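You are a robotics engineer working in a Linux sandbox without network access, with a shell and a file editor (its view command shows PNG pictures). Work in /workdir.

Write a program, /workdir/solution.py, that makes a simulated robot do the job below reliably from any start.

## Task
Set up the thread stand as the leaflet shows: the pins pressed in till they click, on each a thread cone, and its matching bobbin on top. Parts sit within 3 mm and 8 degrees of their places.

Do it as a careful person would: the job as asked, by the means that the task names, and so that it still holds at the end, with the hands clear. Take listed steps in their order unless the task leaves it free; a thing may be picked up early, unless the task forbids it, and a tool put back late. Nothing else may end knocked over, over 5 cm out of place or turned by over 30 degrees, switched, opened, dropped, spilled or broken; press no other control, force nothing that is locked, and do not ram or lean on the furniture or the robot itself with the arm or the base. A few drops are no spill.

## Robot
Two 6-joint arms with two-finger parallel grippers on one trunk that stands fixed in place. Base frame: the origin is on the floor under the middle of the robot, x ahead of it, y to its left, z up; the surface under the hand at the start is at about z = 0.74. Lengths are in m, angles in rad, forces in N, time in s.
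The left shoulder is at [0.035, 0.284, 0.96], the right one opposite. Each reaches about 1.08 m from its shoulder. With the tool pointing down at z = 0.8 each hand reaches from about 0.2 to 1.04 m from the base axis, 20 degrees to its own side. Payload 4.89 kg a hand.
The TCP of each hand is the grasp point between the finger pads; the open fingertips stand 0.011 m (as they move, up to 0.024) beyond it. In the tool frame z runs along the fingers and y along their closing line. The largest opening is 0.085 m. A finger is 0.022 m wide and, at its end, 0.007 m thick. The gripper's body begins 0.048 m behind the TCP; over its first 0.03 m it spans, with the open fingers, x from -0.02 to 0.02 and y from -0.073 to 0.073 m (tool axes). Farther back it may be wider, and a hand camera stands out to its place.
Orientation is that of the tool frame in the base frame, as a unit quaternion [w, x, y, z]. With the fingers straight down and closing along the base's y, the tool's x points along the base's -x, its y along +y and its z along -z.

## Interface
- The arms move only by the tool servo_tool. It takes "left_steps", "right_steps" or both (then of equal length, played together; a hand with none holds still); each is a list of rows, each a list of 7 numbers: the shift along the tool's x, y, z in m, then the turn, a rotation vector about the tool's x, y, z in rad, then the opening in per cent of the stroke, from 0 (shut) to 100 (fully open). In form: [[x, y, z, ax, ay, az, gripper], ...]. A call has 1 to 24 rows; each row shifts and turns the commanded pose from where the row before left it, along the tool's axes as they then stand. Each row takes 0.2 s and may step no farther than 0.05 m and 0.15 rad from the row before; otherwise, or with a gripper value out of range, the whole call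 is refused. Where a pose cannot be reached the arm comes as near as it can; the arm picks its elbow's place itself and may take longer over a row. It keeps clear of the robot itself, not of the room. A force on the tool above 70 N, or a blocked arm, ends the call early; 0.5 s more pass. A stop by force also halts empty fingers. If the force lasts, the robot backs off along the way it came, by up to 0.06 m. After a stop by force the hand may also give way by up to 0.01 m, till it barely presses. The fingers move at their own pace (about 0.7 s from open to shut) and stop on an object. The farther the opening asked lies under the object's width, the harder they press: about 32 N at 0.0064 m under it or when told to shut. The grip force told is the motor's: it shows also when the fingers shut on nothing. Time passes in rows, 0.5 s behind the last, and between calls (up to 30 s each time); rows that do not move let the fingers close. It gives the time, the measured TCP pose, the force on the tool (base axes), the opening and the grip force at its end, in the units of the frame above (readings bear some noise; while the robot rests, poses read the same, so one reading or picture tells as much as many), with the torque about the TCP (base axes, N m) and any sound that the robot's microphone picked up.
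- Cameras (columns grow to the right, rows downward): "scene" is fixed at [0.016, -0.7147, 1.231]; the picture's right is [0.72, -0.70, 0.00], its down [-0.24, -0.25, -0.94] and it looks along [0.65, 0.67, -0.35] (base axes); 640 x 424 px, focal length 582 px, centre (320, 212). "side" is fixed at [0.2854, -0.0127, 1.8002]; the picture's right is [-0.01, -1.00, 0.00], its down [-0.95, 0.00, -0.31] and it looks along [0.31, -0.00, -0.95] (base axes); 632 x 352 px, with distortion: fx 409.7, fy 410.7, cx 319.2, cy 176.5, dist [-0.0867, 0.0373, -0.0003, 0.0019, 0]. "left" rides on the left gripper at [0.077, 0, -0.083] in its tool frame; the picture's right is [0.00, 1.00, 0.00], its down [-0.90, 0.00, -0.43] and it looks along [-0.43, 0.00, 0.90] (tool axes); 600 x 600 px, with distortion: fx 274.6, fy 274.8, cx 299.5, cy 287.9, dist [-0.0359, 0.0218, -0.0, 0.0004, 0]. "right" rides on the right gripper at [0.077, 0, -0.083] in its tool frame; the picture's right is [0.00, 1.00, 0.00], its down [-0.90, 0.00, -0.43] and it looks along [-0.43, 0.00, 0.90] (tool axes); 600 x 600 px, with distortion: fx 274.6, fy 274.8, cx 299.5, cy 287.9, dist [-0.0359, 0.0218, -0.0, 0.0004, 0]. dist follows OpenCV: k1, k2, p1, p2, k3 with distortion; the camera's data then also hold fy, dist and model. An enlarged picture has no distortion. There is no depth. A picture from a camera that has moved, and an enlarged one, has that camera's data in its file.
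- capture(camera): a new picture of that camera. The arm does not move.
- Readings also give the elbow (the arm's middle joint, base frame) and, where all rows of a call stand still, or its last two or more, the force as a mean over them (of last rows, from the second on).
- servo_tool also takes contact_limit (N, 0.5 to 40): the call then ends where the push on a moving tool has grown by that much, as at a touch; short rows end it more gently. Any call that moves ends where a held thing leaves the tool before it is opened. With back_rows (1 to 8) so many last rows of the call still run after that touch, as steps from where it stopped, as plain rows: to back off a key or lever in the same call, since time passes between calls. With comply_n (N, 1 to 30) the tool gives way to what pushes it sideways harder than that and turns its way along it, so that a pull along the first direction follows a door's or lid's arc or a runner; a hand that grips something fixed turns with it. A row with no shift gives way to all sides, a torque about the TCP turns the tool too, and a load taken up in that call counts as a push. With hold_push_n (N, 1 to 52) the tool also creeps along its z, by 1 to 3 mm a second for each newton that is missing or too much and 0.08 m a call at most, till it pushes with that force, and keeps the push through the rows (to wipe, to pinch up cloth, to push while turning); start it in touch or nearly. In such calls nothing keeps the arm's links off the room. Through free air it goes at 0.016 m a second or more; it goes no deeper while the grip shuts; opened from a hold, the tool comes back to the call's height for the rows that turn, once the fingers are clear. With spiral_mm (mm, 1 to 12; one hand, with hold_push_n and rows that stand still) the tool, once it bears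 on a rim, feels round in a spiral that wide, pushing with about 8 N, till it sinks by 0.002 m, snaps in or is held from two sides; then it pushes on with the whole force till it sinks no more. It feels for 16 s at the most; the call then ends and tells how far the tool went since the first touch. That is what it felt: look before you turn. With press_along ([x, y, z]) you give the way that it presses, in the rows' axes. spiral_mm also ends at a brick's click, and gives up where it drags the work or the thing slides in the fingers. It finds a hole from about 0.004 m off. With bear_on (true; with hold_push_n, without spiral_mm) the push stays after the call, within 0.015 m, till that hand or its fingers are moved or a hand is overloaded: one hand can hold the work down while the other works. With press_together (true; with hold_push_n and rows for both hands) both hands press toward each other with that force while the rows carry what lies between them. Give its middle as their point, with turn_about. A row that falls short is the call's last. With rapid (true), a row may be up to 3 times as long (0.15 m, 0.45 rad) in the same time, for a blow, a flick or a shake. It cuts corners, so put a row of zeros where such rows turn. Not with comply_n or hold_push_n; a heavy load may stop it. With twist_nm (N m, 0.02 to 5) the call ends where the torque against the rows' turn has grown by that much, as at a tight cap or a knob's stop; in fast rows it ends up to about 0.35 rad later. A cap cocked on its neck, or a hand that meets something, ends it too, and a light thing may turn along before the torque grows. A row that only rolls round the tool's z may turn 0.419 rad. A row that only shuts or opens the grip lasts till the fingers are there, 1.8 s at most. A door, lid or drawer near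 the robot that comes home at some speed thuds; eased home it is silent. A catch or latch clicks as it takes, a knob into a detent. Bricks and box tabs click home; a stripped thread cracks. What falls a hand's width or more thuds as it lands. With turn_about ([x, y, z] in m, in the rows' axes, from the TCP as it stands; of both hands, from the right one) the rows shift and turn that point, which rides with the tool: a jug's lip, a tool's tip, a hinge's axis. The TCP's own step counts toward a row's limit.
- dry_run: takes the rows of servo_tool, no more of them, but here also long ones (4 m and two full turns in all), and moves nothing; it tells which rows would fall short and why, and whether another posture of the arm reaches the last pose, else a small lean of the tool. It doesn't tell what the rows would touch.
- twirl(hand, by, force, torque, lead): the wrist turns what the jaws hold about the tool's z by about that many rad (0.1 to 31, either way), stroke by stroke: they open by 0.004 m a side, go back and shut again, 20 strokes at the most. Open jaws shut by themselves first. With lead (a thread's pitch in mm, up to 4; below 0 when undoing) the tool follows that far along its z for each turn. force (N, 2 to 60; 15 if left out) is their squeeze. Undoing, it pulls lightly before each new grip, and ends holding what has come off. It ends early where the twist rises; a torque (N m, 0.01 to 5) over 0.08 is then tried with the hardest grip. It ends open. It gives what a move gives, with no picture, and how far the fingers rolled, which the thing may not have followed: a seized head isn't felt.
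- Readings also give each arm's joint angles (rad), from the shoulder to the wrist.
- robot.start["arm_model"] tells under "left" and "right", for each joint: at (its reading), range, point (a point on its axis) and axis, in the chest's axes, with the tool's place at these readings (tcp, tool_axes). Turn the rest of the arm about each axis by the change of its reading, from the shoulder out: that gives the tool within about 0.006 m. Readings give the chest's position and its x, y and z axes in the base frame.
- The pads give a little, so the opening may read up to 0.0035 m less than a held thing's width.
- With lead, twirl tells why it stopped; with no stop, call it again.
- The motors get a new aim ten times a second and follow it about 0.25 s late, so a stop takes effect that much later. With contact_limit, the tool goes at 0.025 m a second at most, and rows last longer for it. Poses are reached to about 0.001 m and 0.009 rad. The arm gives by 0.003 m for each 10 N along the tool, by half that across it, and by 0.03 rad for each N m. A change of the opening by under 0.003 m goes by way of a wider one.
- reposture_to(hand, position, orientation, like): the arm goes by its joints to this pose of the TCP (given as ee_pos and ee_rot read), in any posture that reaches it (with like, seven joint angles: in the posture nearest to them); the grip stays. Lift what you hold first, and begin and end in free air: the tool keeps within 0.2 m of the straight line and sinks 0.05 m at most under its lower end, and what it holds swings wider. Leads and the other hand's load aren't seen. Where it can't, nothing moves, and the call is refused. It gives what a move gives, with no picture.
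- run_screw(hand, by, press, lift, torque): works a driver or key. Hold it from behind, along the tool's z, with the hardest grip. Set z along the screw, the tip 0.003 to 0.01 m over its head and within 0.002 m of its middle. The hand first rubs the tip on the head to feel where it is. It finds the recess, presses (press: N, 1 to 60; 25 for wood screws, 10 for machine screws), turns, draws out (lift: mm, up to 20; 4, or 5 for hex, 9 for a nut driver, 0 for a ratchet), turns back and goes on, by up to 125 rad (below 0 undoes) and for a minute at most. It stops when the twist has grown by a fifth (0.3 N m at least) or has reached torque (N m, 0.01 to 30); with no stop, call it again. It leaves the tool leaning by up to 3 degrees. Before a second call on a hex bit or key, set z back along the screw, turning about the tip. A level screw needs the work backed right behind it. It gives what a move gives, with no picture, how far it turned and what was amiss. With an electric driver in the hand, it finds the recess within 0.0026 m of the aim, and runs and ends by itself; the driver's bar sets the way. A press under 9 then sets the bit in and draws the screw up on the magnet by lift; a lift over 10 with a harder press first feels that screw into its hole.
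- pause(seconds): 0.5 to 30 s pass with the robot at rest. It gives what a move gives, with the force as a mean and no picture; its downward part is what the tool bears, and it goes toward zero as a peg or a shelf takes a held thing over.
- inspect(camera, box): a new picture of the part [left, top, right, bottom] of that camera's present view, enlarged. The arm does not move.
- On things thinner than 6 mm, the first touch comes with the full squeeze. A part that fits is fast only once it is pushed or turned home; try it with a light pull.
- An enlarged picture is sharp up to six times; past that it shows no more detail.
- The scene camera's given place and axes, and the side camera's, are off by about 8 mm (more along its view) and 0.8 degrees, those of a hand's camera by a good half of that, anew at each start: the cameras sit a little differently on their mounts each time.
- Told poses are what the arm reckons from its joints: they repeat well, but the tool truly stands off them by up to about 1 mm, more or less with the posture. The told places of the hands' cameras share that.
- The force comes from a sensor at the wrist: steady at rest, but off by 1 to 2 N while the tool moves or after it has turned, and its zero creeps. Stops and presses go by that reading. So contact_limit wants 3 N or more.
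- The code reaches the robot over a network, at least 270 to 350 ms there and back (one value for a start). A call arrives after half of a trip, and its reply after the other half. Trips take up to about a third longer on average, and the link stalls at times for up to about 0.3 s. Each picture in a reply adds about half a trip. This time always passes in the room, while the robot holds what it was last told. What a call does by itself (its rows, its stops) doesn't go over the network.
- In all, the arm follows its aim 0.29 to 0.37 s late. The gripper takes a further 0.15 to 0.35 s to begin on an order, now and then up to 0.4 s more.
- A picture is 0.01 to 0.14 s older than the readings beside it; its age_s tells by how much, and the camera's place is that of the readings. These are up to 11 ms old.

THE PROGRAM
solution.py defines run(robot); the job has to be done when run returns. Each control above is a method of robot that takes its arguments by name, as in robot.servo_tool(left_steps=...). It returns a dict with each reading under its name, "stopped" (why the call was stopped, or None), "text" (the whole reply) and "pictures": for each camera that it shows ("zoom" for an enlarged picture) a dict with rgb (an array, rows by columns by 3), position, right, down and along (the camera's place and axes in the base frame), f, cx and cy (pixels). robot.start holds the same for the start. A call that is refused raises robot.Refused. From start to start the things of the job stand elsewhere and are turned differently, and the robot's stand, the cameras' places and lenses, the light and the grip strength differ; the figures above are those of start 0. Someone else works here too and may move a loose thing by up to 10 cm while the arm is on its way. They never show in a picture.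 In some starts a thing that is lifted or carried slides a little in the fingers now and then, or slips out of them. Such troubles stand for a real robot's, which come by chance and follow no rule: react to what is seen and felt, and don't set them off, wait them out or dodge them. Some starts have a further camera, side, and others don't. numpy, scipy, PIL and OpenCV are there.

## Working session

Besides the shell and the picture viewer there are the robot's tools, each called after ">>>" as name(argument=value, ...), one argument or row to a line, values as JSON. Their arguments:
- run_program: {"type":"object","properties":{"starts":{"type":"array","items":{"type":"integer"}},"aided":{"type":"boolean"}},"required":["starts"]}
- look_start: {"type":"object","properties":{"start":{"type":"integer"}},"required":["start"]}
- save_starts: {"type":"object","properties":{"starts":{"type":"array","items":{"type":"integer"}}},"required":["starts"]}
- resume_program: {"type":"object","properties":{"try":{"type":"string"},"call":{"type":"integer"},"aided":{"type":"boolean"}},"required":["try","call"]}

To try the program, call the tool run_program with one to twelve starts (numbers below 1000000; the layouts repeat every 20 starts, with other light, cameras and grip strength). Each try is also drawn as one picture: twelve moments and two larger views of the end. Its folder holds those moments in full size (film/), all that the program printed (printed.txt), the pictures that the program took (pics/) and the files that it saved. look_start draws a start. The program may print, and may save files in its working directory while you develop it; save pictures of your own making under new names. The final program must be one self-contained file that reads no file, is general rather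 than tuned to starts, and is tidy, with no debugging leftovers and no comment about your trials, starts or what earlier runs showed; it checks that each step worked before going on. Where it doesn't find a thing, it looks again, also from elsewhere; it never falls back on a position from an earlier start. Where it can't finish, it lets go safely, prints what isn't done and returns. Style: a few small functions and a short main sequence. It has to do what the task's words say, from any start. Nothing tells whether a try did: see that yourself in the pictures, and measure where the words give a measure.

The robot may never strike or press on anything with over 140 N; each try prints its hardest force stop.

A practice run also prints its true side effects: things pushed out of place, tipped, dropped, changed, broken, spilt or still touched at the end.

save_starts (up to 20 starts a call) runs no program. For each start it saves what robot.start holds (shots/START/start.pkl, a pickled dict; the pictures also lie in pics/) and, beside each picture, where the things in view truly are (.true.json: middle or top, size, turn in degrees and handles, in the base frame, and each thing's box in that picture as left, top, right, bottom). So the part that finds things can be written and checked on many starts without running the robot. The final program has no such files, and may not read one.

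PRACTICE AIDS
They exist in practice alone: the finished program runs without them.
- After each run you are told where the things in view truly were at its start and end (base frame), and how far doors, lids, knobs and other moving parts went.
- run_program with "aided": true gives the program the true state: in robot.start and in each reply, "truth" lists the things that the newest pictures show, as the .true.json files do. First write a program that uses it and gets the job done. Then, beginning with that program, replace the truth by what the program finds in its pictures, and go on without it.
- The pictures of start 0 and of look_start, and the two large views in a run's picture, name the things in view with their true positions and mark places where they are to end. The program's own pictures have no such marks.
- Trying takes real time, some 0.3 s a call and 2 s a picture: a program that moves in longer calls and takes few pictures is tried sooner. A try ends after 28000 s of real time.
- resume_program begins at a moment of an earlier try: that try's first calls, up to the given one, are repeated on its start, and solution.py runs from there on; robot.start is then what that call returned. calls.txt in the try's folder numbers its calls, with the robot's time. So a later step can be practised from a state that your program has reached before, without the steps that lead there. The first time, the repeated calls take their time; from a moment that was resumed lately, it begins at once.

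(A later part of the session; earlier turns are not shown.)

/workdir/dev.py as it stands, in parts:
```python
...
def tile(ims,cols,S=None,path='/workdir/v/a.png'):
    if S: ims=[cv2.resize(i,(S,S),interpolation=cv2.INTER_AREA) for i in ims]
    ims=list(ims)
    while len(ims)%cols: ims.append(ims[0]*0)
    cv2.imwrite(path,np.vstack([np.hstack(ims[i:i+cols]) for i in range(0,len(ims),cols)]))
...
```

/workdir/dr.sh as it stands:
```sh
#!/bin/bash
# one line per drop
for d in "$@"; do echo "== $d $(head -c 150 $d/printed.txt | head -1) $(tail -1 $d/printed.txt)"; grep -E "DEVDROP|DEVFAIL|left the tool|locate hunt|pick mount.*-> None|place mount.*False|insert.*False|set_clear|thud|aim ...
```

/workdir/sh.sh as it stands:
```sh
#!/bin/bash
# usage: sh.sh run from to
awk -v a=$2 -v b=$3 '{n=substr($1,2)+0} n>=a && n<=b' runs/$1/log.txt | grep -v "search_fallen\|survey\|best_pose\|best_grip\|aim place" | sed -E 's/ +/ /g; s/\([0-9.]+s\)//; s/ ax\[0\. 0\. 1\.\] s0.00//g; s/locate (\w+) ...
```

>>> run_program(
  starts=[1,4,7,12],
  aided=true,
)

```text
start 1: the program ran to its end; ended at 1217 s after 417 calls; force stops 0; side effects: none; picture: runs/014_start1/film.png
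truly, at the start (base frame, m): red thread cone middle [0.792, 0.34, 0.771], turned -54.0 degrees; large red bobbin middle [0.772, -0.105, 0.749], turned -10.0 degrees; orange thread cone middle [0.782, 0.246, 0.771], turned 76.0 degrees; large orange bobbin middle [0.503, 0.0, 0.749], turned 138.0 degrees; yellow thread cone middle [0.653, 0.351, 0.771], turned 158.0 degrees; large yellow bobbin middle [0.716, -0.319, 0.749], turned 142.0 degrees; green thread cone middle [0.551, 0.349, 0.771], turned -164.0 degrees; large green bobbin middle [0.543, -0.237, 0.749], turned 69.0 degrees; blue thread cone middle [0.481, 0.227, 0.771], turned 33.0 degrees; large blue bobbin middle [0.478, -0.302, 0.749], turned -126.0 degrees; purple thread cone middle [0.483, 0.06, 0.771], turned -101.0 degrees; large purple bobbin middle [0.532, -0.337, 0.749], turned -75.0 degrees; spool pin middle [0.688, -0.167, 0.798], turned -90.0 degrees; spool pin middle [0.688, -0.215, 0.798], turned -90.0 degrees; spool pin middle [0.688, -0.263, 0.798], turned -90.0 degrees; spool pin middle [0.736, -0.167, 0.798], turned -90.0 degrees
truly, at the end (base frame, m): red thread cone middle [0.67, 0.094, 0.824], turned -81.0 degrees; large red bobbin middle [0.772, -0.105, 0.749], turned -10.0 degrees; orange thread cone middle [0.671, 0.021, 0.824], turned 20.0 degrees; large orange bobbin middle [0.503, 0.0, 0.749], turned 138.0 degrees; yellow thread cone middle [0.797, 0.077, 0.76], turned -66.0 degrees; large yellow bobbin middle [0.716, -0.319, 0.749], turned 142.0 degrees; green thread cone middle [0.599, 0.065, 0.793], turned -174.0 degrees; large green bobbin middle [0.543, -0.237, 0.749], turned 69.0 degrees; blue thread cone middle [0.603, 0.02, 0.802], turned 9.0 degrees; large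 blue bobbin middle [0.478, -0.302, 0.749], turned -126.0 degrees; purple thread cone middle [0.574, -0.034, 0.793], turned -77.0 degrees; large purple bobbin middle [0.532, -0.337, 0.749], turned -75.0 degrees; spool pin middle [0.671, 0.094, 0.824], turned -90.0 degrees; spool pin middle [0.67, -0.054, 0.824], turned -106.0 degrees; spool pin middle [0.603, 0.02, 0.802], turned -90.0 degrees; spool pin middle [0.671, 0.02, 0.824], turned -105.0 degrees
DEVFAIL cone yellow DEV CAP
DEVFAIL cone green the cone for the green place could not be mounted
DEVFAIL cone purple the cone for the purple place could not be mounted
Stopped: DEV END. Not done: red bobbin, orange bobbin, yellow bobbin, green bobbin, blue bobbin, purple bobbin
t [417, 1216.5] cpu 403

start 4: the program ran to its end; ended at 1658 s after 547 calls; force stops 0; side effects: none; picture: runs/014_start4/film.png
truly, at the start (base frame, m): red thread cone middle [0.617, 0.252, 0.771], turned -86.0 degrees; large red bobbin middle [0.549, -0.073, 0.749], turned 147.0 degrees; orange thread cone middle [0.723, 0.189, 0.771], turned 23.0 degrees; large orange bobbin middle [0.886, -0.023, 0.749], turned 13.0 degrees; yellow thread cone middle [0.56, 0.328, 0.771], turned 160.0 degrees; large yellow bobbin middle [0.605, -0.136, 0.749], turned 2.0 degrees; green thread cone middle [0.873, 0.263, 0.771], turned -85.0 degrees; large green bobbin middle [0.648, -0.239, 0.749], turned 100.0 degrees; blue thread cone middle [0.839, 0.349, 0.771], turned 132.0 degrees; large blue bobbin middle [0.637, -0.001, 0.749], turned 29.0 degrees; purple thread cone middle [0.57, 0.014, 0.771], turned -85.0 degrees; large purple bobbin middle [0.625, 0.127, 0.749], turned 174.0 degrees; spool pin middle [0.788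, -0.167, 0.798], turned -90.0 degrees; spool pin middle [0.788, -0.215, 0.798], turned -90.0 degrees; spool pin middle [0.788, -0.263, 0.798], turned -90.0 degrees; spool pin middle [0.836, -0.167, 0.798], turned -90.0 degrees
truly, at the end (base frame, m): red thread cone middle [0.77, 0.095, 0.824], turned 99.0 degrees; large red bobbin middle [0.549, -0.073, 0.749], turned 147.0 degrees; orange thread cone middle [0.771, 0.019, 0.824], turned 10.0 degrees; large orange bobbin middle [0.886, -0.023, 0.749], turned 13.0 degrees; yellow thread cone middle [0.586, 0.301, 0.76], turned 5.0 degrees; large yellow bobbin middle [0.605, -0.136, 0.749], turned 2.0 degrees; green thread cone middle [0.694, 0.049, 0.793], turned -159.0 degrees; large green bobbin middle [0.648, -0.239, 0.749], turned 100.0 degrees; blue thread cone middle [0.683, 0.301, 0.76], turned 174.0 degrees; large blue bobbin middle [0.635, -0.004, 0.749], turned 27.0 degrees; purple thread cone middle [0.651, 0.018, 0.766], turned -180.0 degrees; large purple bobbin middle [0.625, 0.127, 0.749], turned 174.0 degrees; spool pin middle [0.77, 0.095, 0.825], turned -45.0 degrees; spool pin middle [0.771, -0.053, 0.825], turned -105.0 degrees; spool pin middle [0.703, 0.021, 0.803], turned -90.0 degrees; spool pin middle [0.771, 0.02, 0.825], turned -105.0 degrees
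DEVFAIL cone yellow the cone for the yellow place could not be mounted
DEVFAIL cone green the cone for the green place could not be mounted
DEVFAIL cone blue DEV CAP
DEVFAIL cone purple no purple cone was found
Stopped: DEV END. Not done: red bobbin, orange bobbin, yellow bobbin, green bobbin, blue bobbin, purple bobbin
t [547, 1657.9] cpu 536

start 7: the program ran to its end; ended at 1580 s after 467 calls; force stops 0; side effects: none; picture: runs/014_start7/film.png
truly, at the start (base frame, m): red thread cone middle [0.483, 0.103, 0.771], turned -39.0 degrees; large red bobbin middle [0.638, -0.464, 0.749], turned 178.0 degrees; orange thread cone middle [0.529, 0.196, 0.771], turned -5.0 degrees; large orange bobbin middle [0.449, -0.151, 0.749], turned 29.0 degrees; yellow thread cone middle [0.439, 0.035, 0.77], turned -76.0 degrees; large yellow bobbin middle [0.776, -0.473, 0.749], turned 124.0 degrees; green thread cone middle [0.709, 0.208, 0.771], turned 133.0 degrees; large green bobbin middle [0.474, -0.273, 0.749], turned 4.0 degrees; blue thread cone middle [0.771, -0.151, 0.771], turned -30.0 degrees; large blue bobbin middle [0.699, -0.468, 0.749], turned -174.0 degrees; purple thread cone middle [0.76, -0.243, 0.771], turned -98.0 degrees; large purple bobbin middle [0.532, -0.469, 0.749], turned -38.0 degrees; spool pin middle [0.688, -0.317, 0.798], turned -90.0 degrees; spool pin middle [0.688, -0.365, 0.798], turned -90.0 degrees; spool pin middle [0.688, -0.413, 0.798], turned -90.0 degrees; spool pin middle [0.736, -0.317, 0.798], turned -90.0 degrees
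truly, at the end (base frame, m): red thread cone middle [0.671, -0.055, 0.824], turned -24.0 degrees; large red bobbin middle [0.638, -0.464, 0.749], turned 178.0 degrees; orange thread cone middle [0.794, -0.085, 0.759], turned -96.0 degrees; large orange bobbin middle [0.449, -0.151, 0.749], turned 29.0 degrees; yellow thread cone middle [0.387, -0.102, 0.757], turned 33.0 degrees; large yellow bobbin middle [0.776, -0.473, 0.749], turned 124.0 degrees; green thread cone middle [0.603, -0.055, 0.802], turned 103.0 degrees; large green bobbin middle [0.474, -0.273, 0.749], turned 4.0 degrees; blue thread cone middle [0.612, -0.093, 0.791], turned 114.0 degrees; large blue bobbin middle [0.699, -0.468, 0.749], turned -174.0 degrees; purple thread cone middle [0.604, -0.204, 0.802], turned -73.0 degrees; large purple bobbin middle [0.532, -0.469, 0.749], turned -38.0 degrees; spool pin middle [0.671, -0.056, 0.824], turned -90.0 degrees; spool pin middle [0.671, -0.204, 0.824], turned -75.0 degrees; spool pin middle [0.602, -0.13, 0.802], turned -75.0 degrees; spool pin middle [0.671, -0.13, 0.825], turned -75.0 degrees
DEVFAIL cone orange no orange cone was found
DEVFAIL cone yellow the cone for the yellow place could not be mounted
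DEVFAIL cone blue no blue cone can be gripped
Stopped: DEV END. Not done: red bobbin, orange bobbin, yellow bobbin, green bobbin, blue bobbin, purple bobbin
t [467, 1579.6] cpu 615

start 12: the program ran to its end; ended at 1351 s after 422 calls; force stops 0; side effects: none; picture: runs/014_start12/film.png
truly, at the start (base frame, m): red thread cone middle [0.736, 0.274, 0.771], turned -71.0 degrees; large red bobbin middle [0.525, -0.48, 0.746], turned 0.0 degrees; orange thread cone middle [0.749, 0.08, 0.771], turned -38.0 degrees; large orange bobbin middle [0.659, -0.437, 0.749], turned 161.0 degrees; yellow thread cone middle [0.572, -0.056, 0.771], turned -97.0 degrees; large yellow bobbin middle [0.843, -0.024, 0.749], turned 143.0 degrees; green thread cone middle [0.695, 0.207, 0.771], turned -151.0 degrees; large green bobbin middle [0.52, -0.136, 0.749], turned 11.0 degrees; blue thread cone middle [0.49, 0.042, 0.77], turned -46.0 degrees; large blue bobbin middle [0.838, -0.35, 0.749], turned -54.0 degrees; purple thread cone middle [0.814, 0.176, 0.771], turned -61.0 degrees; large purple bobbin middle [0.823, -0.121, 0.749], turned 118.0 degrees; spool pin middle [0.738, -0.267, 0.798], turned -90.0 degrees; spool pin middle [0.738, -0.315, 0.798], turned -90.0 degrees; spool pin middle [0.738, -0.363, 0.798], turned -90.0 degrees; spool pin middle [0.786, -0.267, 0.798], turned -90.0 degrees
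truly, at the end (base frame, m): red thread cone middle [0.72, -0.006, 0.824], turned 7.0 degrees; large red bobbin middle [0.525, -0.48, 0.746], turned 0.0 degrees; orange thread cone middle [0.832, -0.071, 0.76], turned 87.0 degrees; large orange bobbin middle [0.659, -0.437, 0.749], turned 161.0 degrees; yellow thread cone middle [0.85, -0.149, 0.76], turned -176.0 degrees; large yellow bobbin middle [0.844, -0.024, 0.749], turned 142.0 degrees; green thread cone middle [0.65, -0.034, 0.793], turned -148.0 degrees; large green bobbin middle [0.52, -0.136, 0.749], turned 11.0 degrees; blue thread cone middle [0.653, -0.08, 0.802], turned -90.0 degrees; large blue bobbin middle [0.838, -0.35, 0.749], turned -54.0 degrees; purple thread cone middle [0.653, -0.153, 0.802], turned -97.0 degrees; large purple bobbin middle [0.875, -0.09, 0.752], turned 61.0 degrees; spool pin middle [0.721, -0.006, 0.824], turned -105.0 degrees; spool pin middle [0.721, -0.154, 0.824], turned -120.0 degrees; spool pin middle [0.653, -0.08, 0.802], turned -89.0 degrees; spool pin middle [0.721, -0.08, 0.824], turned -104.0 degrees
DEVFAIL cone orange no orange cone was found
DEVFAIL cone yellow no yellow cone was found
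DEVFAIL cone green the cone for the green place could not be mounted
Stopped: DEV END. Not done: red bobbin, orange bobbin, yellow bobbin, green bobbin, blue bobbin, purple bobbin
t [422, 1350.6] cpu 482
```

```bash
cd /workdir; W=520 ./dr.sh runs/014*
```

```text
== runs/014_start1 DEVFAIL cone yellow DEV CAP t [417, 1216.5] cpu 403

#143 DROP at row 8 of 15;#144 heard: thud;
#173 DROP at row 6 of 15;#174 heard: thud;
#203 DROP at row 14 of 19;#204 heard: thud;#213 hunt cone/yellow@[ 739.8 -163.5 814.7] ax[-0.918 0.001 -0.396] s0.43 ;#217 hunt cone/yellow@[ 736.9 -139.9 763. ] ax[ 0.046 -0.999 -0.002] s0.36 ;#225 hunt cone/yellow@[794.5 71.8 784. ] ax[ 0.009 -0.001 1. ] s0.23 ;#243 hunt cone/yellow@[ 737.6 -139.8 761.7] ax[ 0.044 -0.999 -0.001] s0.36 ;#247 hunt cone/yellow@[ 737.7 -140.1 761.3] ax[ 0.037 -0.999 0.01 ] s0.37 ;#253 pick None ;#257 hunt cone/yellow@[792.9 72.2 788.5] ax[-0.029 0.035 0.999] s0.35 ;#261 hunt cone/yel
#295 DROP at row 13 of 15;#305 pick None ;#309 pick None ;#313 pick None ;#317 pick None ;#321 pick None ;#325 pick None ;#329 pick None ;#333 pick None ;#337 pick None ;#337 DEVFAIL cone green the cone for the green place could not be mounted;
#344 DROP at row 7 of 15;#345 heard: thud;
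#374 DROP at row 7 of 13;#375 heard: thud;#384 pick None ;#388 pick None ;#392 pick None ;#396 pick None ;#400 pick None ;#404 pick None ;#408 pick None ;#412 pick None ;#416 pick None ;#416 DEVFAIL cone purple the cone for the purple place could not be mounted;

== runs/014_start12 DEVFAIL cone orange no orange cone was found t [422, 1350.6] cpu 482

#143 DROP at row 11 of 16;#144 heard: thud;#153 hunt cone/red@[821.5 -13. 762.4] ax[-0.241 0.966 -0.09 ] s0.78 ;#164 set_clear;
#189 DROP at row 7 of 13;#199 hunt cone/orange@[675.3 14.5 821.3] ax[-0.967 0.058 -0.249] s0.40 ;#204 hunt cone/orange@[858.3 -75.4 763.1] ax[-0.963 0.251 -0.094] s0.49 ;#208 hunt cone/orange@[858.3 -75.5 763.1] ax[-0.964 0.248 -0.09 ] s0.50 ;#212 hunt cone/orange@[ 669.4 -200.6 779.8] ax[ 0.054 0.989 -0.138] s0.54 ;#229 hunt cone/orange@[675.5 14.7 828.6] ax[-0.966 0.06 -0.252] s0.49 ;#236 hunt cone/orange@[672.4 -44.3 763.2] ax[-1. -0.003 -0.021] s0.35 ;#240 hunt cone/orange@[ 635.4 -201.2 794.1] ax[-0.04 0.991 -
#263 DROP at row 11 of 13;#295 hunt cone/yellow@[ 848.2 -176.4 769. ] ax[ 0.005 0.994 -0.113] s0.49 ;#299 hunt cone/yellow@[ 852.3 -175.1 759.5] ax[-0.101 0.993 -0.054] s0.45 ;#312 DEVFAIL cone yellow no yellow cone was found;
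#319 DROP at row 12 of 14;#329 pick None ;#333 pick None ;#337 pick None ;#341 pick None ;#345 pick None ;#349 pick None ;#353 pick None ;#357 pick None ;#361 pick None ;#361 DEVFAIL cone green the cone for the green place could not be mounted;
#368 DROP at row 7 of 14;#369 heard: thud;
#398 DROP at row 2 of 18;

== runs/014_start4 DEVFAIL cone yellow the cone for the yellow place could not be mounted t [547, 1657.9] cpu 536

#143 DROP at row 2 of 14;#153 hunt cone/red@[589.3 237. 762.6] ax[-0.929 -0.357 -0.091] s0.87 ;#166 set_clear;#175 heard: thud | stopped in row 9 (left hand): the held thing left the tool; the commanded pose is now the m;#183 hunt cone/red@[639.9 215.6 762.6] ax[ 0.554 0.827 -0.095] s0.85 ;
#207 DROP at row 4 of 13;#208 heard: thud;
#237 DROP at row 9 of 20;#247 hunt cone/yellow@[690.3 175. 762.4] ax[-0.255 0.963 -0.086] s0.94 ;#259 set_clear;#261 pick None ;#265 hunt cone/yellow@[581.5 328.9 762.6] ax[ 0.131 -0.988 -0.083] s0.90 ;#276 set_clear;#278 pick None ;#282 hunt cone/yellow@[581.9 328.3 762.5] ax[ 0.124 -0.989 -0.085] s0.90 ;#293 set_clear;#295 pick None ;#299 hunt cone/yellow@[581.8 328.3 762.1] ax[ 0.125 -0.989 -0.081] s0.91 ;#310 set_clear;#312 pick None ;#316 hunt cone/yellow@[581.8 328.3 762.4] ax[ 0.117 -0.99 -0.083] s0.90 ;#327
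#334 DROP at row 12 of 14;#344 pick None ;#348 pick None ;#352 pick None ;#356 pick None ;#360 pick None ;#364 pick None ;#368 pick None ;#372 pick None ;#376 pick None ;#376 DEVFAIL cone green the cone for the green place could not be mounted;
#383 DROP at row 12 of 17;#393 hunt cone/blue@[745.4 56.7 807.8] ax[ 0.995 0.023 -0.099] s0.84 ;#404 set_clear;#406 pick None ;#410 hunt cone/blue@[679.2 273.4 763.3] ax[ 0.135 0.986 -0.094] s0.89 ;#423 insert place left T[699.2 15.9 826.9][ 1.056 -0.493 -0.01 ] -> False ;#428 insert place left T[699.2 15.6 831.4][ 1.046 -0.493 -0.005] -> False ;#433 insert place left T[699.2 15.5 831.4][ 1.044 -0.493 -0.001] -> False ;#438 insert place left T[698.5 14.4 830.7][ 1.043 -0.493 -0.001] -> False ;#443 insert place left
#483 DROP at row 7 of 12;#484 heard: thud;#493 hunt cone/purple@[651.5 -7.6 756.6] ax[ 0.063 0.991 -0.119] s0.43 ;#497 hunt cone/purple@[649.3 -4.7 760.9] ax[ 0.058 0.997 -0.042] s0.44 ;#501 hunt cone/purple@[653.3 -8.1 754.5] ax[ 0.025 0.993 -0.113] s0.54 ;#508 hunt cone/purple@[652.6 -6.9 752.7] ax[ 0.029 0.995 -0.1 ] s0.58 ;#522 hunt cone/purple@[651.6 -6.8 751.9] ax[ 0.035 0.995 -0.095] s0.53 ;#529 hunt cone/purple@[652.7 -8.6 756.8] ax[ 0.031 0.991 -0.132] s0.51 ;#536 hunt cone/purple@[651.9 -7. 753.7] ax[ 0.0

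== runs/014_start7 DEVFAIL cone orange no orange cone was found t [467, 1579.6] cpu 615
#64 aim place right pin orange -> None ;#97 heard: thud | stopped in row 19 (right hand): the held thing left the tool; the commanded pose is now the ;#105 hunt pin/white@[640.9 119.6 751.5] ax[-0.938 -0.343 -0.044] s0.90 ;#120 set_clear;#130 heard: thud;#137 hunt pin/white@[680.3 52.2 795.7] ax[0.116 0.993 0.011] s0.51 ;#143 hunt pin/white@[702.9 184.9 752.1] ax[-0.113 -0.992 -0.063] s0.88 ;#155 set_clear;
#212 DROP at row 2 of 15;
#244 DROP at row 14 of 17;#254 hunt cone/orange@[568.6 -33.6 789.3] ax[1. 0.001 0. ] s0.45 ;#258 hunt cone/orange@[568.9 -33. 785.2] ax[ 1. 0.009 -0.017] s0.39 ;#262 hunt cone/orange@[ 689.9 -256.3 766.6] ax[ 0.035 0.993 -0.11 ] s0.48 ;#266 hunt cone/orange@[619.1 -35. 827.8] ax[-0.938 0.011 -0.345] s0.42 ;#270 hunt cone/orange@[ 620.1 -228.9 836.3] ax[-0.948 0.007 -0.317] s0.60 ;#278 hunt cone/orange@[ 683.7 -440.8 762.7] ax[-0.001 0.999 -0.048] s0.28 ;#288 hunt cone/orange@[569. -34.2 785.1] ax[ 1. 0.008 -0.027] 
#327 DROP at row 4 of 18;#328 heard: thud;#337 hunt cone/yellow@[377.3 -77.5 759.7] ax[ 0.356 -0.929 -0.096] s0.82 ;#339 pick None ;#343 hunt cone/yellow@[377.2 -77.8 759.7] ax[ 0.357 -0.929 -0.097] s0.80 ;#345 pick None ;#349 hunt cone/yellow@[377.3 -77.6 759.6] ax[ 0.355 -0.93 -0.097] s0.83 ;#351 pick None ;#355 hunt cone/yellow@[377. -77.8 759.6] ax[ 0.355 -0.93 -0.098] s0.84 ;#357 pick None ;#361 hunt cone/yellow@[377. -77.6 759.8] ax[ 0.357 -0.929 -0.097] s0.84 ;#363 pick None ;#367 hunt cone/yellow@[377. -77.
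#395 DROP at row 2 of 16;
#426 DROP at row 8 of 13;#436 hunt cone/blue@[630.6 -80.5 804.9] ax[-0.674 -0.5 -0.544] s0.73 ;#436 DEVFAIL cone blue no blue cone can be gripped;
#443 DROP at row 3 of 13;#444 heard: thud;
```

View /workdir/runs/014_start1/film.png

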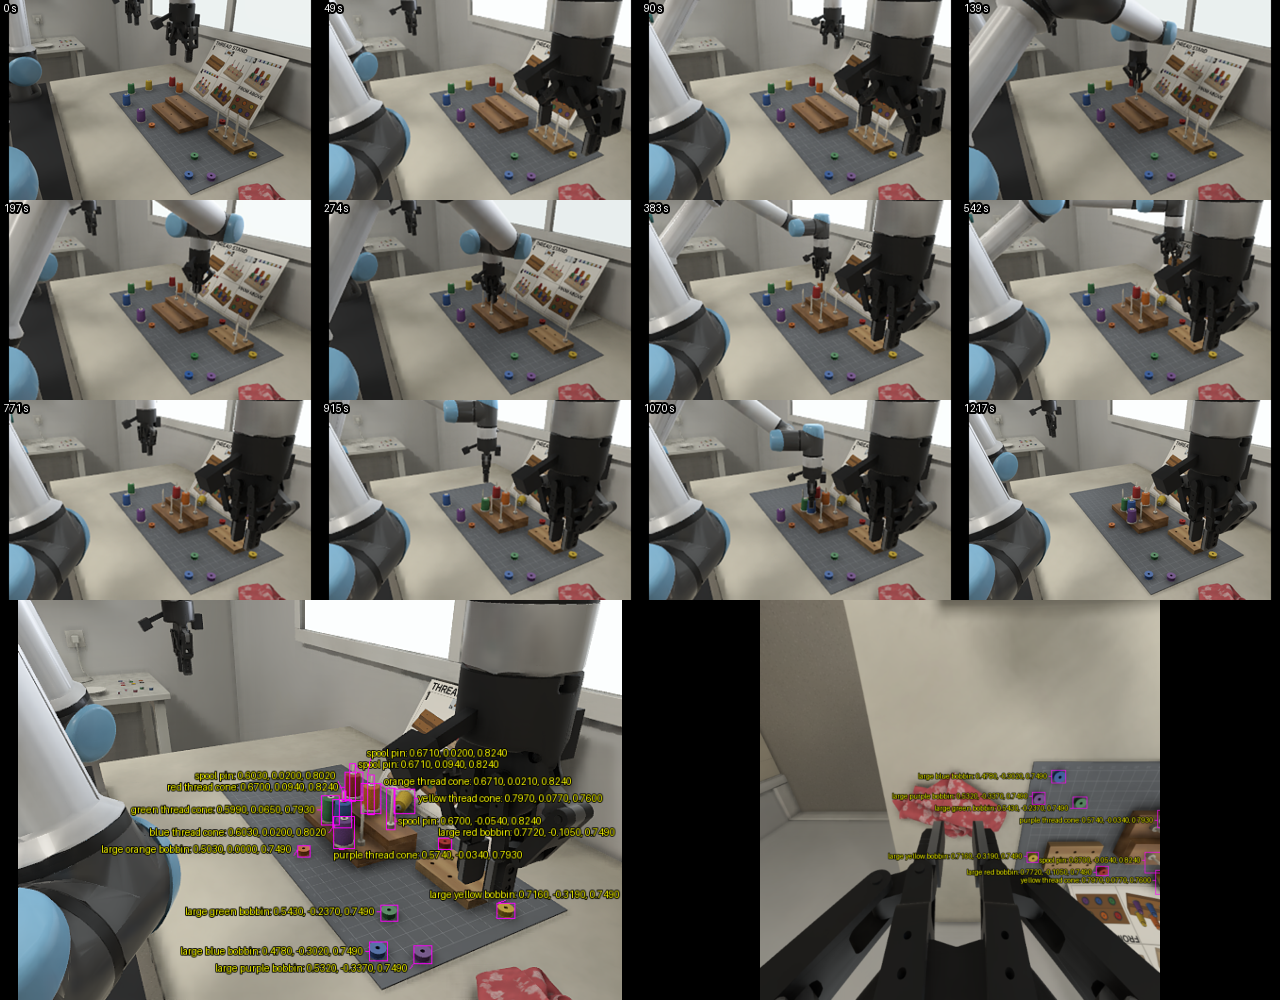

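```bash
cd /workdir && ./sh.sh 014_start7 62 66 200; echo; ./sh.sh 014_start7 105 132 220 | grep -v " view "
```

```text
#62 r 1 [ 735.7 -317.6 839.9] F [0.1, 0.1, -0.4] gap 5.5 35.8 
#62 TRUE spool pin [0.735, -0.318, 0.799] tilt 0 [0.749, 0.848]
#62 pick -> right 
#63 r 15 [ 671.5 -129.6 902.6] F [0.2, -0.4, 0.2] gap 5.5 36.6 
#63 TRUE spool pin [0.671, -0.129, 0.843] tilt 1 [0.793, 0.893]
#64 view 23 right aim T[ 671.7 -131.2 902.7][-0.532 0.006 -0.003]
#64 see_load -> pin/white@[ 670.5 -130.9 791.8] ax[0.006 0.001 1. ] s0.84 
#64 see_load -> pin/white@[ 668.9 -129.7 812.4] ax[-0.134 0.07 0.988] s0.52 
#65 r 10 [ 671. -130.4 923.3] F [0.0, -0.9, -0.1] gap 5.5 36.0 
#65 TRUE spool pin [0.67, -0.13, 0.864] tilt 1 [0.814, 0.913]
#66 view 24 right aim T[ 671.3 -131.9 923.6][-0.523 0.002 0. ]
#66 see_load -> pin/white@[ 670.6 -131.5 812.8] ax[0. 0. 1.] s0.84 
#66 see_load -> pin/white@[ 670.4 -131.4 812.7] ax[ 0.01 -0.006 1. ] s0.84 
#66 aim -> hole/dark@[ 671. -131.5 787. ] ax[ 0. -0. 1.] s0.99 

#105 hunt -> pin/white@[640.9 119.6 751.5] ax[-0.938 -0.343 -0.044] s0.90 
#105 note pin/white@[640.9 119.6 751.5] ax[-0.938 -0.343 -0.044] s0.90
#105 choose -> (pin/white@[640.9 119.6 751.5] ax[-0.938 -0.343 -0.044] s0.90 None) 
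#106 r 24 [605.3 100.6 931.2] F [1.2, -6.3, -0.9] gap 14.1 0.1 
#107 r 13 [593.3 103.7 922.9] F [1.2, -6.1, -0.8] gap 14.1 0.0 
#108 pick -> pin/white@[640.8 119.6 752.2] ax[-0.937 -0.343 -0.066] s0.91 
#109 r 9 [593.9 104.1 798.4] F [0.7, -6.1, -0.5] gap 14.1 0.0 
#110 pick -> pin/white@[640.9 119.4 752.3] ax[-0.937 -0.343 -0.065] s0.93 
#111 r 2 [593.5 103. 798.9] F [1.3, -6.4, -1.1] gap 14.1 0.0 
#112 r 2 cl4 [593.5 103.4 767.4] F [-0.4, 0.0, 1.2] gap 14.1 0.1 stopped in row 2 (right hand): TOUCH
#113 r 1 [593.4 103.4 767.4] F [-0.2, -0.2, 0.7] gap 14.1 0.1 
#114 r 1 [593.4 103.3 767.4] F [0.0, 0.0, 0.4] gap 6.1 35.6 
#114 pick -> right 
#115 r 24 [590.3 -97.2 924. ] F [-0.5, 1.8, 0.2] gap 6.1 34.9 
#116 r 24 [ 586.8 -349.7 924.1] F [-1.3, 7.3, 1.3] gap 6.1 35.4 
#117 r 8 [ 586.5 -371.1 802.8] F [-1.2, 7.3, 1.3] gap 5.5 35.4 
#118 r 2 cl4 [ 586. -370.9 767.6] F [0.5, 0.3, 1.2] gap 5.5 35.7 stopped in row 2 (right hand): TOUCH
#119 r 1 [ 585.9 -370.9 767.7] F [-0.2, 0.1, 0.5] gap 14.1 0.0 
#120 r 5 [ 586.2 -370.8 923.9] F [-0.5, 0.3, 0.2] gap 14.1 0.1 
#120 set_down set_clear right T[ 587.2 -372.8 768.6][-1.439 0.041 0.001] -> None 
#120 set_clear mount (right left) right pin/white@[603. -57.5 753. ] -> None 
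#120 choose -> (pin/white@[ 580.5 -322.6 752.5] ax[ 0.129 -0.989 -0.07 ] s0.93 pin/white@[603. -57.5 753. ]) 
#121 r 16 [ 593.9 -418.1 919.2] F [0.5, -0.5, 0.0] gap 14.1 0.3 
#122 pick -> pin/white@[ 578.3 -322.7 752.5] ax[ 0.14 -0.987 -0.074] s0.94 
#123 r 10 [ 586. -372.4 794.3] F [0.3, -1.1, 0.1] gap 14.1 0.0 
#124 pick -> pin/white@[ 578.3 -322. 751.3] ax[ 0.141 -0.989 -0.047] s0.82 
#125 r 2 [ 586.1 -373.4 794.4] F [0.5, -0.8, -0.1] gap 14.1 0.1 
#126 r 2 cl4 [ 586.2 -373.1 763.4] F [-0.5, 0.1, 1.0] gap 14.1 0.6 stopped in row 2 (right hand): TOUCH
#127 r 1 [ 586.2 -373.1 763.5] F [-0.3, 0.1, 0.7] gap 14.1 0.1 
#128 r 1 [ 586.2 -373.1 763.5] F [0.1, 0.3, 0.1] gap 6.1 36.0 
#128 pick -> right 
#129 r 24 [ 587.3 -102.4 954.9] F [-0.1, -3.0, -0.5] gap 6.1 35.9 
#130 r 8 [586.6 -60. 841.7] F [-0.1, -2.8, 0.4] gap 0.0 30.2 heard: thud
#131 r 1 [586.7 -60. 841.8] F [-0.1, -3.0, 0.2] gap 19.9 0.1 
#132 r 4 [587.7 -59.6 925.8] F [-0.2, -2.7, -0.4] gap 19.9 0.1 
```

```bash
cd /workdir && grep -E "best_grip|choose" runs/014_start7/log.txt | awk '{n=substr($1,2)+0} n>=105 && n<=170' | sed -E 's/ +/ /g' | cut -c1-260; ./sh.sh 014_start4 153 190 200 | grep -v " view "; grep -E "best_grip|choose" runs/014_start4/log.txt | awk '{n=substr($1,2)+0} n>=150 && n<=195' | sed -E 's/ +/ /g' | cut -c1-260
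```

```text
#105 t=257 choose mount (right left) pin/white@[603. -57.5 753. ] ax[0. 0. 1.] s0.00 -> (pin/white@[640.9 119.6 751.5] ax[-0.938 -0.343 -0.044] s0.90 None) (1.2s)
#105 t=257 best_grip pick (right left) pin/white@[640.9 119.6 751.5] ax[-0.938 -0.343 -0.044] s0.90 None -> (right T[593.8 102.3 768.3][-2.791 0.015 -0. ] 0.006) (0.0s)
#108 t=279 best_grip pick (right) pin/white@[640.8 119.6 752.2] ax[-0.937 -0.343 -0.066] s0.91 None -> (right T[593.2 102.3 768.4][-2.791 0.037 -0. ] 0.006) (0.0s)
#110 t=285 best_grip pick (right) pin/white@[640.9 119.4 752.3] ax[-0.937 -0.343 -0.065] s0.93 None -> (right T[593.4 102. 768.5][-2.79 0.036 -0. ] 0.006) (0.0s)
#120 t=320 choose mount (right left) pin/white@[603. -57.5 753. ] ax[0. 0. 1.] s0.00 -> (pin/white@[ 580.5 -322.6 752.5] ax[ 0.129 -0.989 -0.07 ] s0.93 pin/white@[603. -57.5 753. ] ax[0. 0. 1.] s0.00) (1.2s)
#120 t=320 best_grip pick (right left) pin/white@[ 580.5 -322.6 752.5] ax[ 0.129 -0.989 -0.07 ] s0.93 pin/white@[603. -57.5 753. ] ax[0. 0. 1.] s0.00 -> (right T[ 593. -418.9 764.4][-1.442 1.141 -0. ] 0.006) (1.2s)
#122 t=327 best_grip pick (right) pin/white@[ 578.3 -322.7 752.5] ax[ 0.14 -0.987 -0.074] s0.94 pin/white@[603. -57.5 753. ] ax[0. 0. 1.] s0.00 -> (right T[ 585.8 -375.4 764. ][-1.429 1.144 0.001] 0.006) (1.0s)
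#124 t=333 best_grip pick (right) pin/white@[ 578.3 -322. 751.3] ax[ 0.141 -0.989 -0.047] s0.82 pin/white@[603. -57.5 753. ] ax[0. 0. 1.] s0.00 -> (right T[ 585.8 -374.6 764.1][-1.429 1.118 0.001] 0.006) (1.0s)
#143 t=418 choose mount (right left) pin/white@[603. -57.5 753. ] ax[0. 0. 1.] s0.00 -> (pin/white@[702.9 184.9 752.1] ax[-0.113 -0.992 -0.063] s0.88 None) (0.9s)
#143 t=418 best_grip pick (right left) pin/white@[702.9 184.9 752.1] ax[-0.113 -0.992 -0.063] s0.88 None -> (right T[697.2 134.6 768.3][-1.684 0.034 -0.001] 0.006) (0.0s)
#145 t=434 best_grip pick (right) pin/white@[702.8 184.8 752. ] ax[-0.113 -0.991 -0.066] s0.91 None -> (right T[697.1 134.5 768.3][-1.684 0.037 -0.001] 0.006) (0.0s)
#147 t=439 best_grip pick (right) pin/white@[702.9 184.9 752.2] ax[-0.112 -0.991 -0.066] s0.85 None -> (right T[697.2 134.6 768.4][-1.684 0.037 -0.001] 0.006) (0.0s)
#155 t=467 choose mount (right left) pin/white@[603. -57.5 753. ] ax[0. 0. 1.] s0.00 -> (pin/white@[ 580.5 -322.6 752.5] ax[ 0.129 -0.989 -0.07 ] s0.85 pin/white@[603. -57.5 753. ] ax[0. 0. 1.] s0.00) (1.2s)
#155 t=467 best_grip pick (right left) pin/white@[ 580.5 -322.6 752.5] ax[ 0.129 -0.989 -0.07 ] s0.85 pin/white@[603. -57.5 753. ] ax[0. 0. 1.] s0.00 -> (right T[ 593. -418.9 764.4][-1.442 1.141 -0. ] 0.006) (1.2s)
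#157 t=473 best_grip pick (right) pin/white@[ 580.3 -323.1 752.6] ax[ 0.138 -0.987 -0.077] s0.94 pin/white@[603. -57.5 753. ] ax[0. 0. 1.] s0.00 -> (right T[ 593.7 -419.4 763.6][-1.431 1.148 0.002] 0.006) (0.9s)
#159 t=479 best_grip pick (right) pin/white@[ 580.8 -322.5 752.2] ax[ 0.137 -0.989 -0.063] s0.92 pin/white@[603. -57.5 753. ] ax[0. 0. 1.] s0.00 -> (right T[ 594.1 -418.7 764.4][-1.432 1.133 0.001] 0.006) (0.9s)
#153 hunt -> cone/red@[589.3 237. 762.6] ax[-0.929 -0.357 -0.091] s0.87 
#153 note cone/red@[589.3 237. 762.6] ax[-0.929 -0.357 -0.091] s0.87
#153 choose -> (cone/red@[589.3 237. 762.6] ax[-0.929 -0.357 -0.091] s0.87 None) 
#154 l 24 [557.7 223.4 926.5] F [2.7, -0.2, -0.5] gap 41.2 0.2 
#155 l 7 [549.4 222.2 923.9] F [2.8, 0.9, -0.1] gap 41.2 0.1 
#156 pick -> cone/red@[588.7 237.4 762.2] ax[-0.928 -0.357 -0.103] s0.82 
#157 l 8 [563. 227.7 822.2] F [2.1, 0.4, 0.0] gap 41.2 0.0 
#158 pick -> cone/red@[588.8 237.1 762.7] ax[-0.929 -0.357 -0.099] s0.89 
#159 l 2 [562.5 226.8 822.4] F [1.8, 0.1, -0.2] gap 41.2 0.1 
#160 l 3 cl4 [562.7 226.7 766.2] F [-0.3, 0.1, 0.9] gap 41.2 0.0 
#161 l 1 [562.7 226.8 766.6] F [-0.1, 0.9, 2.1] gap 32.8 33.6 
#161 pick -> left 
#162 l 24 [635.5 268.7 924.9] F [-1.3, -0.3, -0.6] gap 32.8 33.2 
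#162 TRUE red thread cone [0.635, 0.269, 0.919] tilt 94 [0.889, 0.948]
#163 l 20 [687.8 300.1 802.9] F [-2.9, -0.4, 0.3] gap 32.8 33.4 
#163 TRUE red thread cone [0.688, 0.3, 0.797] tilt 94 [0.768, 0.826]
#164 l 2 cl4 [688.3 299.9 766.9] F [0.4, -0.2, 1.5] gap 32.8 33.8 stopped in row 2 (left hand): TOUCH
#164 TRUE red thread cone [0.688, 0.299, 0.761] tilt 94 [0.731, 0.79]
#165 l 1 [688.2 299.8 766.9] F [0.2, -0.3, 0.4] gap 40.9 0.0 
#165 TRUE red thread cone [0.688, 0.299, 0.76] tilt 95 [0.731, 0.79]
#166 l 5 [687.7 299. 924. ] F [-0.2, -0.3, -0.6] gap 40.9 0.0 
#166 set_down set_clear left T[687.4 299.1 768.9][ 0.842 0.041 -0. ] -> None 
#166 set_clear mount (right left) left cone/red@[770.9 92.7 796. ] -> None 
#166 choose -> (cone/red@[668.3 277.9 764.2] ax[ 0.665 0.744 -0.07 ] s0.89 cone/red@[770.9 92.7 796. ]) 
#167 l 15 [694.1 305.4 919.4] F [-0.1, -0.8, -2.1] gap 40.9 0.2 
#168 pick -> cone/red@[669. 278.6 763. ] ax[ 0.667 0.741 -0.081] s0.66 
#169 l 8 [694.8 307.9 819. ] F [0.2, -1.0, -2.0] gap 40.9 0.1 
#170 pick -> cone/red@[668.7 278.1 762.1] ax[ 0.666 0.741 -0.086] s0.87 
#171 l 2 [694.8 307. 816.9] F [0.1, -0.5, -2.0] gap 40.9 0.1 
#172 l 3 cl4 [694.9 306.9 761.6] F [0.0, -0.3, 1.1] gap 40.9 0.0 stopped in row 3 (left hand): TOUCH
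#173 l 1 [694.9 306.8 762.5] F [0.6, -0.1, -0.3] gap 40.9 0.1 
#174 l 1 [695. 306.8 762.5] F [0.7, 0.2, -0.3] gap 33.3 34.0 
#174 pick -> left 
#175 l 24 [703. 286.7 926.7] F [-0.4, 0.3, -0.4] gap 0.0 22.3 heard: thud | stopped in row 9 (left hand): the held thing left the tool; the commanded pose is now the measured one
#175 TRUE red thread cone [0.656, 0.239, 0.76] tilt 95 [0.731, 0.79]
#176 l 1 [702.6 287.9 927.1] F [0.1, -0.8, -0.3] gap 0.0 21.8 
#177 l 1 [702.6 287.9 927.1] F [0.3, -0.6, 0.0] gap 40.9 0.1 
#178 l 2 [702.6 287.9 927.1] F [0.0, -0.2, -0.3] gap 40.9 0.0 
#179 sits -> cone/red@[759.2 91.7 794.6] ax[-0.001 0. 1. ] s0.24 
#179 sits place left cone/red@[770.9 92.7 796. ] -> False 
#179 place place left cone red -> False 
#180 l 17 [ 742.6 287.7 1018.7] F [0.1, 0.6, 1.3] gap 40.9 0.1 
#182 l 8 [695. 237.5 942. ] F [0.6, 0.6, 2.0] gap 40.9 0.1 
#183 hunt -> cone/red@[639.9 215.6 762.6] ax[ 0.554 0.827 -0.095] s0.85 
#183 note cone/red@[639.9 215.6 762.6] ax[ 0.554 0.827 -0.095] s0.85
#183 choose -> (cone/red@[639.9 215.6 762.6] ax[ 0.554 0.827 -0.095] s0.85 cone/red@[770.9 92.7 796. ]) 
#184 l 19 [669.4 259.3 919.9] F [-0.3, -0.1, 0.4] gap 40.9 0.0 
#185 pick -> cone/red@[639.7 215.5 761.8] ax[ 0.554 0.828 -0.084] s0.57 
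#186 l 8 [667.9 259.6 817.1] F [0.1, 0.3, 0.2] gap 40.9 0.1 
#187 pick -> cone/red@[639.6 215.3 762.1] ax[ 0.554 0.828 -0.085] s0.96 
#188 l 2 [669.4 258.2 817.2] F [0.1, 0.0, -0.6] gap 40.9 0.1 
#189 l 3 cl4 [669.1 258.7 761.5] F [0.0, 0.4, 1.7] gap 40.9 0.0 stopped in row 3 (left hand): TOUCH
#190 l 1 [669.1 258.7 762.4] F [0.3, 0.2, 0.3] gap 40.9 0.1 
#153 t=351 choose mount (right left) cone/red@[770.9 92.7 796. ] ax[0. 0. 1.] s0.00 -> (cone/red@[589.3 237. 762.6] ax[-0.929 -0.357 -0.091] s0.87 None) (0.8s)
#153 t=351 best_grip pick (right left) cone/red@[589.3 237. 762.6] ax[-0.929 -0.357 -0.091] s0.87 None -> (left T[549.6 221.8 770.4][-2.774 0.062 -0.001] 0.033) (0.1s)
#156 t=370 best_grip pick (left) cone/red@[588.7 237.4 762.2] ax[-0.928 -0.357 -0.103] s0.82 None -> (left T[561.9 227.1 770.9][-2.774 0.074 -0.001] 0.033) (0.0s)
#158 t=375 best_grip pick (left) cone/red@[588.8 237.1 762.7] ax[-0.929 -0.357 -0.099] s0.89 None -> (left T[562. 226.8 771.5][-2.774 0.069 -0.001] 0.033) (0.0s)
#166 t=402 choose mount (right left) cone/red@[770.9 92.7 796. ] ax[0. 0. 1.] s0.00 -> (cone/red@[668.3 277.9 764.2] ax[ 0.665 0.744 -0.07 ] s0.89 cone/red@[770.9 92.7 796. ] ax[0. 0. 1.] s0.00) (0.7s)
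#166 t=402 best_grip pick (right left) cone/red@[668.3 277.9 764.2] ax[ 0.665 0.744 -0.07 ] s0.89 cone/red@[770.9 92.7 796. ] ax[0. 0. 1.] s0.00 -> (left T[694. 306.5 767.1][ 0.842 1.141 -0. ] 0.033) (0.7s)
#168 t=408 best_grip pick (left) cone/red@[669. 278.6 763. ] ax[ 0.667 0.741 -0.081] s0.66 cone/red@[770.9 92.7 796. ] ax[0. 0. 1.] s0.00 -> (left T[694.7 307.3 765.4][ 0.838 1.152 -0. ] 0.033) (0.6s)
#170 t=413 best_grip pick (left) cone/red@[668.7 278.1 762.1] ax[ 0.666 0.741 -0.086] s0.87 cone/red@[770.9 92.7 796. ] ax[0. 0. 1.] s0.00 -> (left T[694.4 306.7 764.3][ 0.838 1.157 -0. ] 0.033) (0.6s)
#183 t=445 choose mount (right left) cone/red@[770.9 92.7 796. ] ax[0. 0. 1.] s0.00 -> (cone/red@[639.9 215.6 762.6] ax[ 0.554 0.827 -0.095] s0.85 cone/red@[770.9 92.7 796. ] ax[0. 0. 1.] s0.00) (0.7s)
#183 t=445 best_grip pick (right left) cone/red@[639.9 215.6 762.6] ax[ 0.554 0.827 -0.095] s0.85 cone/red@[770.9 92.7 796. ] ax[0. 0. 1.] s0.00 -> (left T[669.1 259.2 763.2][ 0.974 1.166 -0.008] 0.033) (0.7s)
#185 t=460 best_grip pick (left) cone/red@[639.7 215.5 761.8] ax[ 0.554 0.828 -0.084] s0.57 cone/red@[770.9 92.7 796. ] ax[0. 0. 1.] s0.00 -> (left T[668.8 259.1 763. ][ 0.974 1.155 -0.007] 0.033) (0.6s)
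#187 t=465 best_grip pick (left) cone/red@[639.6 215.3 762.1] ax[ 0.554 0.828 -0.085] s0.96 cone/red@[770.9 92.7 796. ] ax[0. 0. 1.] s0.00 -> (left T[668.8 258.9 763.2][ 0.974 1.156 -0.007] 0.033) (0.6s)
```

```bash
cd /workdir && sed -n 127,133p runs/014_start7/calls.txt | cut -c1-900; cat > solution.py <<'E'
def run(robot):
    r=robot.capture(camera='right');print([ (t['name'],t['centre'],t.get('tilt')) for t in r['truth'] if 'pin' in t['name']])
    r=robot.capture(camera='scene');print([ (t['name'],t['centre'],t.get('tilt')) for t in r['truth'] if 'pin' in t['name']])
    import numpy as np
    p=r['pictures']['scene'];d=np.array(robot.start['right_ee_pos'])-p['position'];u=d@p['right']/(d@p['along'])*p['f']+p['cx'];v=d@p['down']/(d@p['along'])*p['f']+p['cy']
    robot.inspect(camera='scene',box=[int(u-70),int(v-50),int(u+70),int(v+90)])
E
```

```text
127 341.4 s servo_tool
128 343.0 s servo_tool
129 348.9 s servo_tool
130 351.4 s servo_tool
131 353.2 s servo_tool
132 354.9 s servo_tool
133 355.2 s inspect
```

>>> resume_program(
  try="014_start7",
  call=129,
  aided=true,
)

```text
start 7: the program ran to its end; ended at 350 s after 3 calls; force stops 0; side effects: thread pin5 is still touched; picture: runs/015_start7/film.png
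truly, at the start (base frame, m): red thread cone middle [0.483, 0.103, 0.771], turned -39.0 degrees; large red bobbin middle [0.638, -0.464, 0.749], turned 178.0 degrees; orange thread cone middle [0.529, 0.196, 0.771], turned -5.0 degrees; large orange bobbin middle [0.449, -0.151, 0.749], turned 29.0 degrees; yellow thread cone middle [0.439, 0.035, 0.77], turned -76.0 degrees; large yellow bobbin middle [0.776, -0.473, 0.749], turned 124.0 degrees; green thread cone middle [0.709, 0.208, 0.771], turned 133.0 degrees; large green bobbin middle [0.474, -0.273, 0.749], turned 4.0 degrees; blue thread cone middle [0.771, -0.151, 0.771], turned -30.0 degrees; large blue bobbin middle [0.699, -0.468, 0.749], turned -174.0 degrees; purple thread cone middle [0.76, -0.243, 0.771], turned -98.0 degrees; large purple bobbin middle [0.532, -0.469, 0.749], turned -38.0 degrees; spool pin middle [0.688, -0.317, 0.798], turned -90.0 degrees; spool pin middle [0.688, -0.365, 0.798], turned -90.0 degrees; spool pin middle [0.688, -0.413, 0.798], turned -90.0 degrees; spool pin middle [0.736, -0.317, 0.798], turned -90.0 degrees
truly, at the end (base frame, m): red thread cone middle [0.483, 0.103, 0.771], turned -39.0 degrees; large red bobbin middle [0.638, -0.464, 0.749], turned 178.0 degrees; orange thread cone middle [0.529, 0.196, 0.771], turned -5.0 degrees; large orange bobbin middle [0.449, -0.151, 0.749], turned 29.0 degrees; yellow thread cone middle [0.439, 0.035, 0.77], turned -76.0 degrees; large yellow bobbin middle [0.776, -0.473, 0.749], turned 124.0 degrees; green thread cone middle [0.709, 0.208, 0.771], turned 133.0 degrees; large green bobbin middle [0.474, -0.273, 0.749], turned 4.0 degrees; blue thread cone middle [0.771, -0.151, 0.771], turned -30.0 degrees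; large blue bobbin middle [0.699, -0.468, 0.749], turned -174.0 degrees; purple thread cone middle [0.76, -0.243, 0.771], turned -98.0 degrees; large purple bobbin middle [0.532, -0.469, 0.749], turned -38.0 degrees; spool pin middle [0.671, -0.056, 0.824], turned -90.0 degrees; spool pin middle [0.671, -0.204, 0.824], turned -75.0 degrees; spool pin middle [0.688, -0.413, 0.798], turned -90.0 degrees; spool pin middle [0.671, -0.13, 0.825], turned -75.0 degrees
[('spool pin', [0.671, -0.056, 0.824], 0), ('spool pin', [0.671, -0.204, 0.824], 0), ('spool pin', [0.688, -0.413, 0.798], 0), ('spool pin', [0.671, -0.13, 0.825], 1)]
[('spool pin', [0.671, -0.056, 0.824], 0), ('spool pin', [0.671, -0.204, 0.824], 0), ('spool pin', [0.688, -0.413, 0.798], 0), ('spool pin', [0.671, -0.13, 0.825], 1)]
```

```bash
cd /workdir && ls runs/015_start7/pics; python -c "
from dev import *
fs=sorted(glob.glob('runs/015_start7/pics/*.png'));tile([cv2.imread(f) for f in fs if 'zoom' in f or 'right' in f][-2:],2,500)"
```

```text
164_right.json
164_right.png
165_scene.json
165_scene.png
166_zoom.json
166_zoom.png
```

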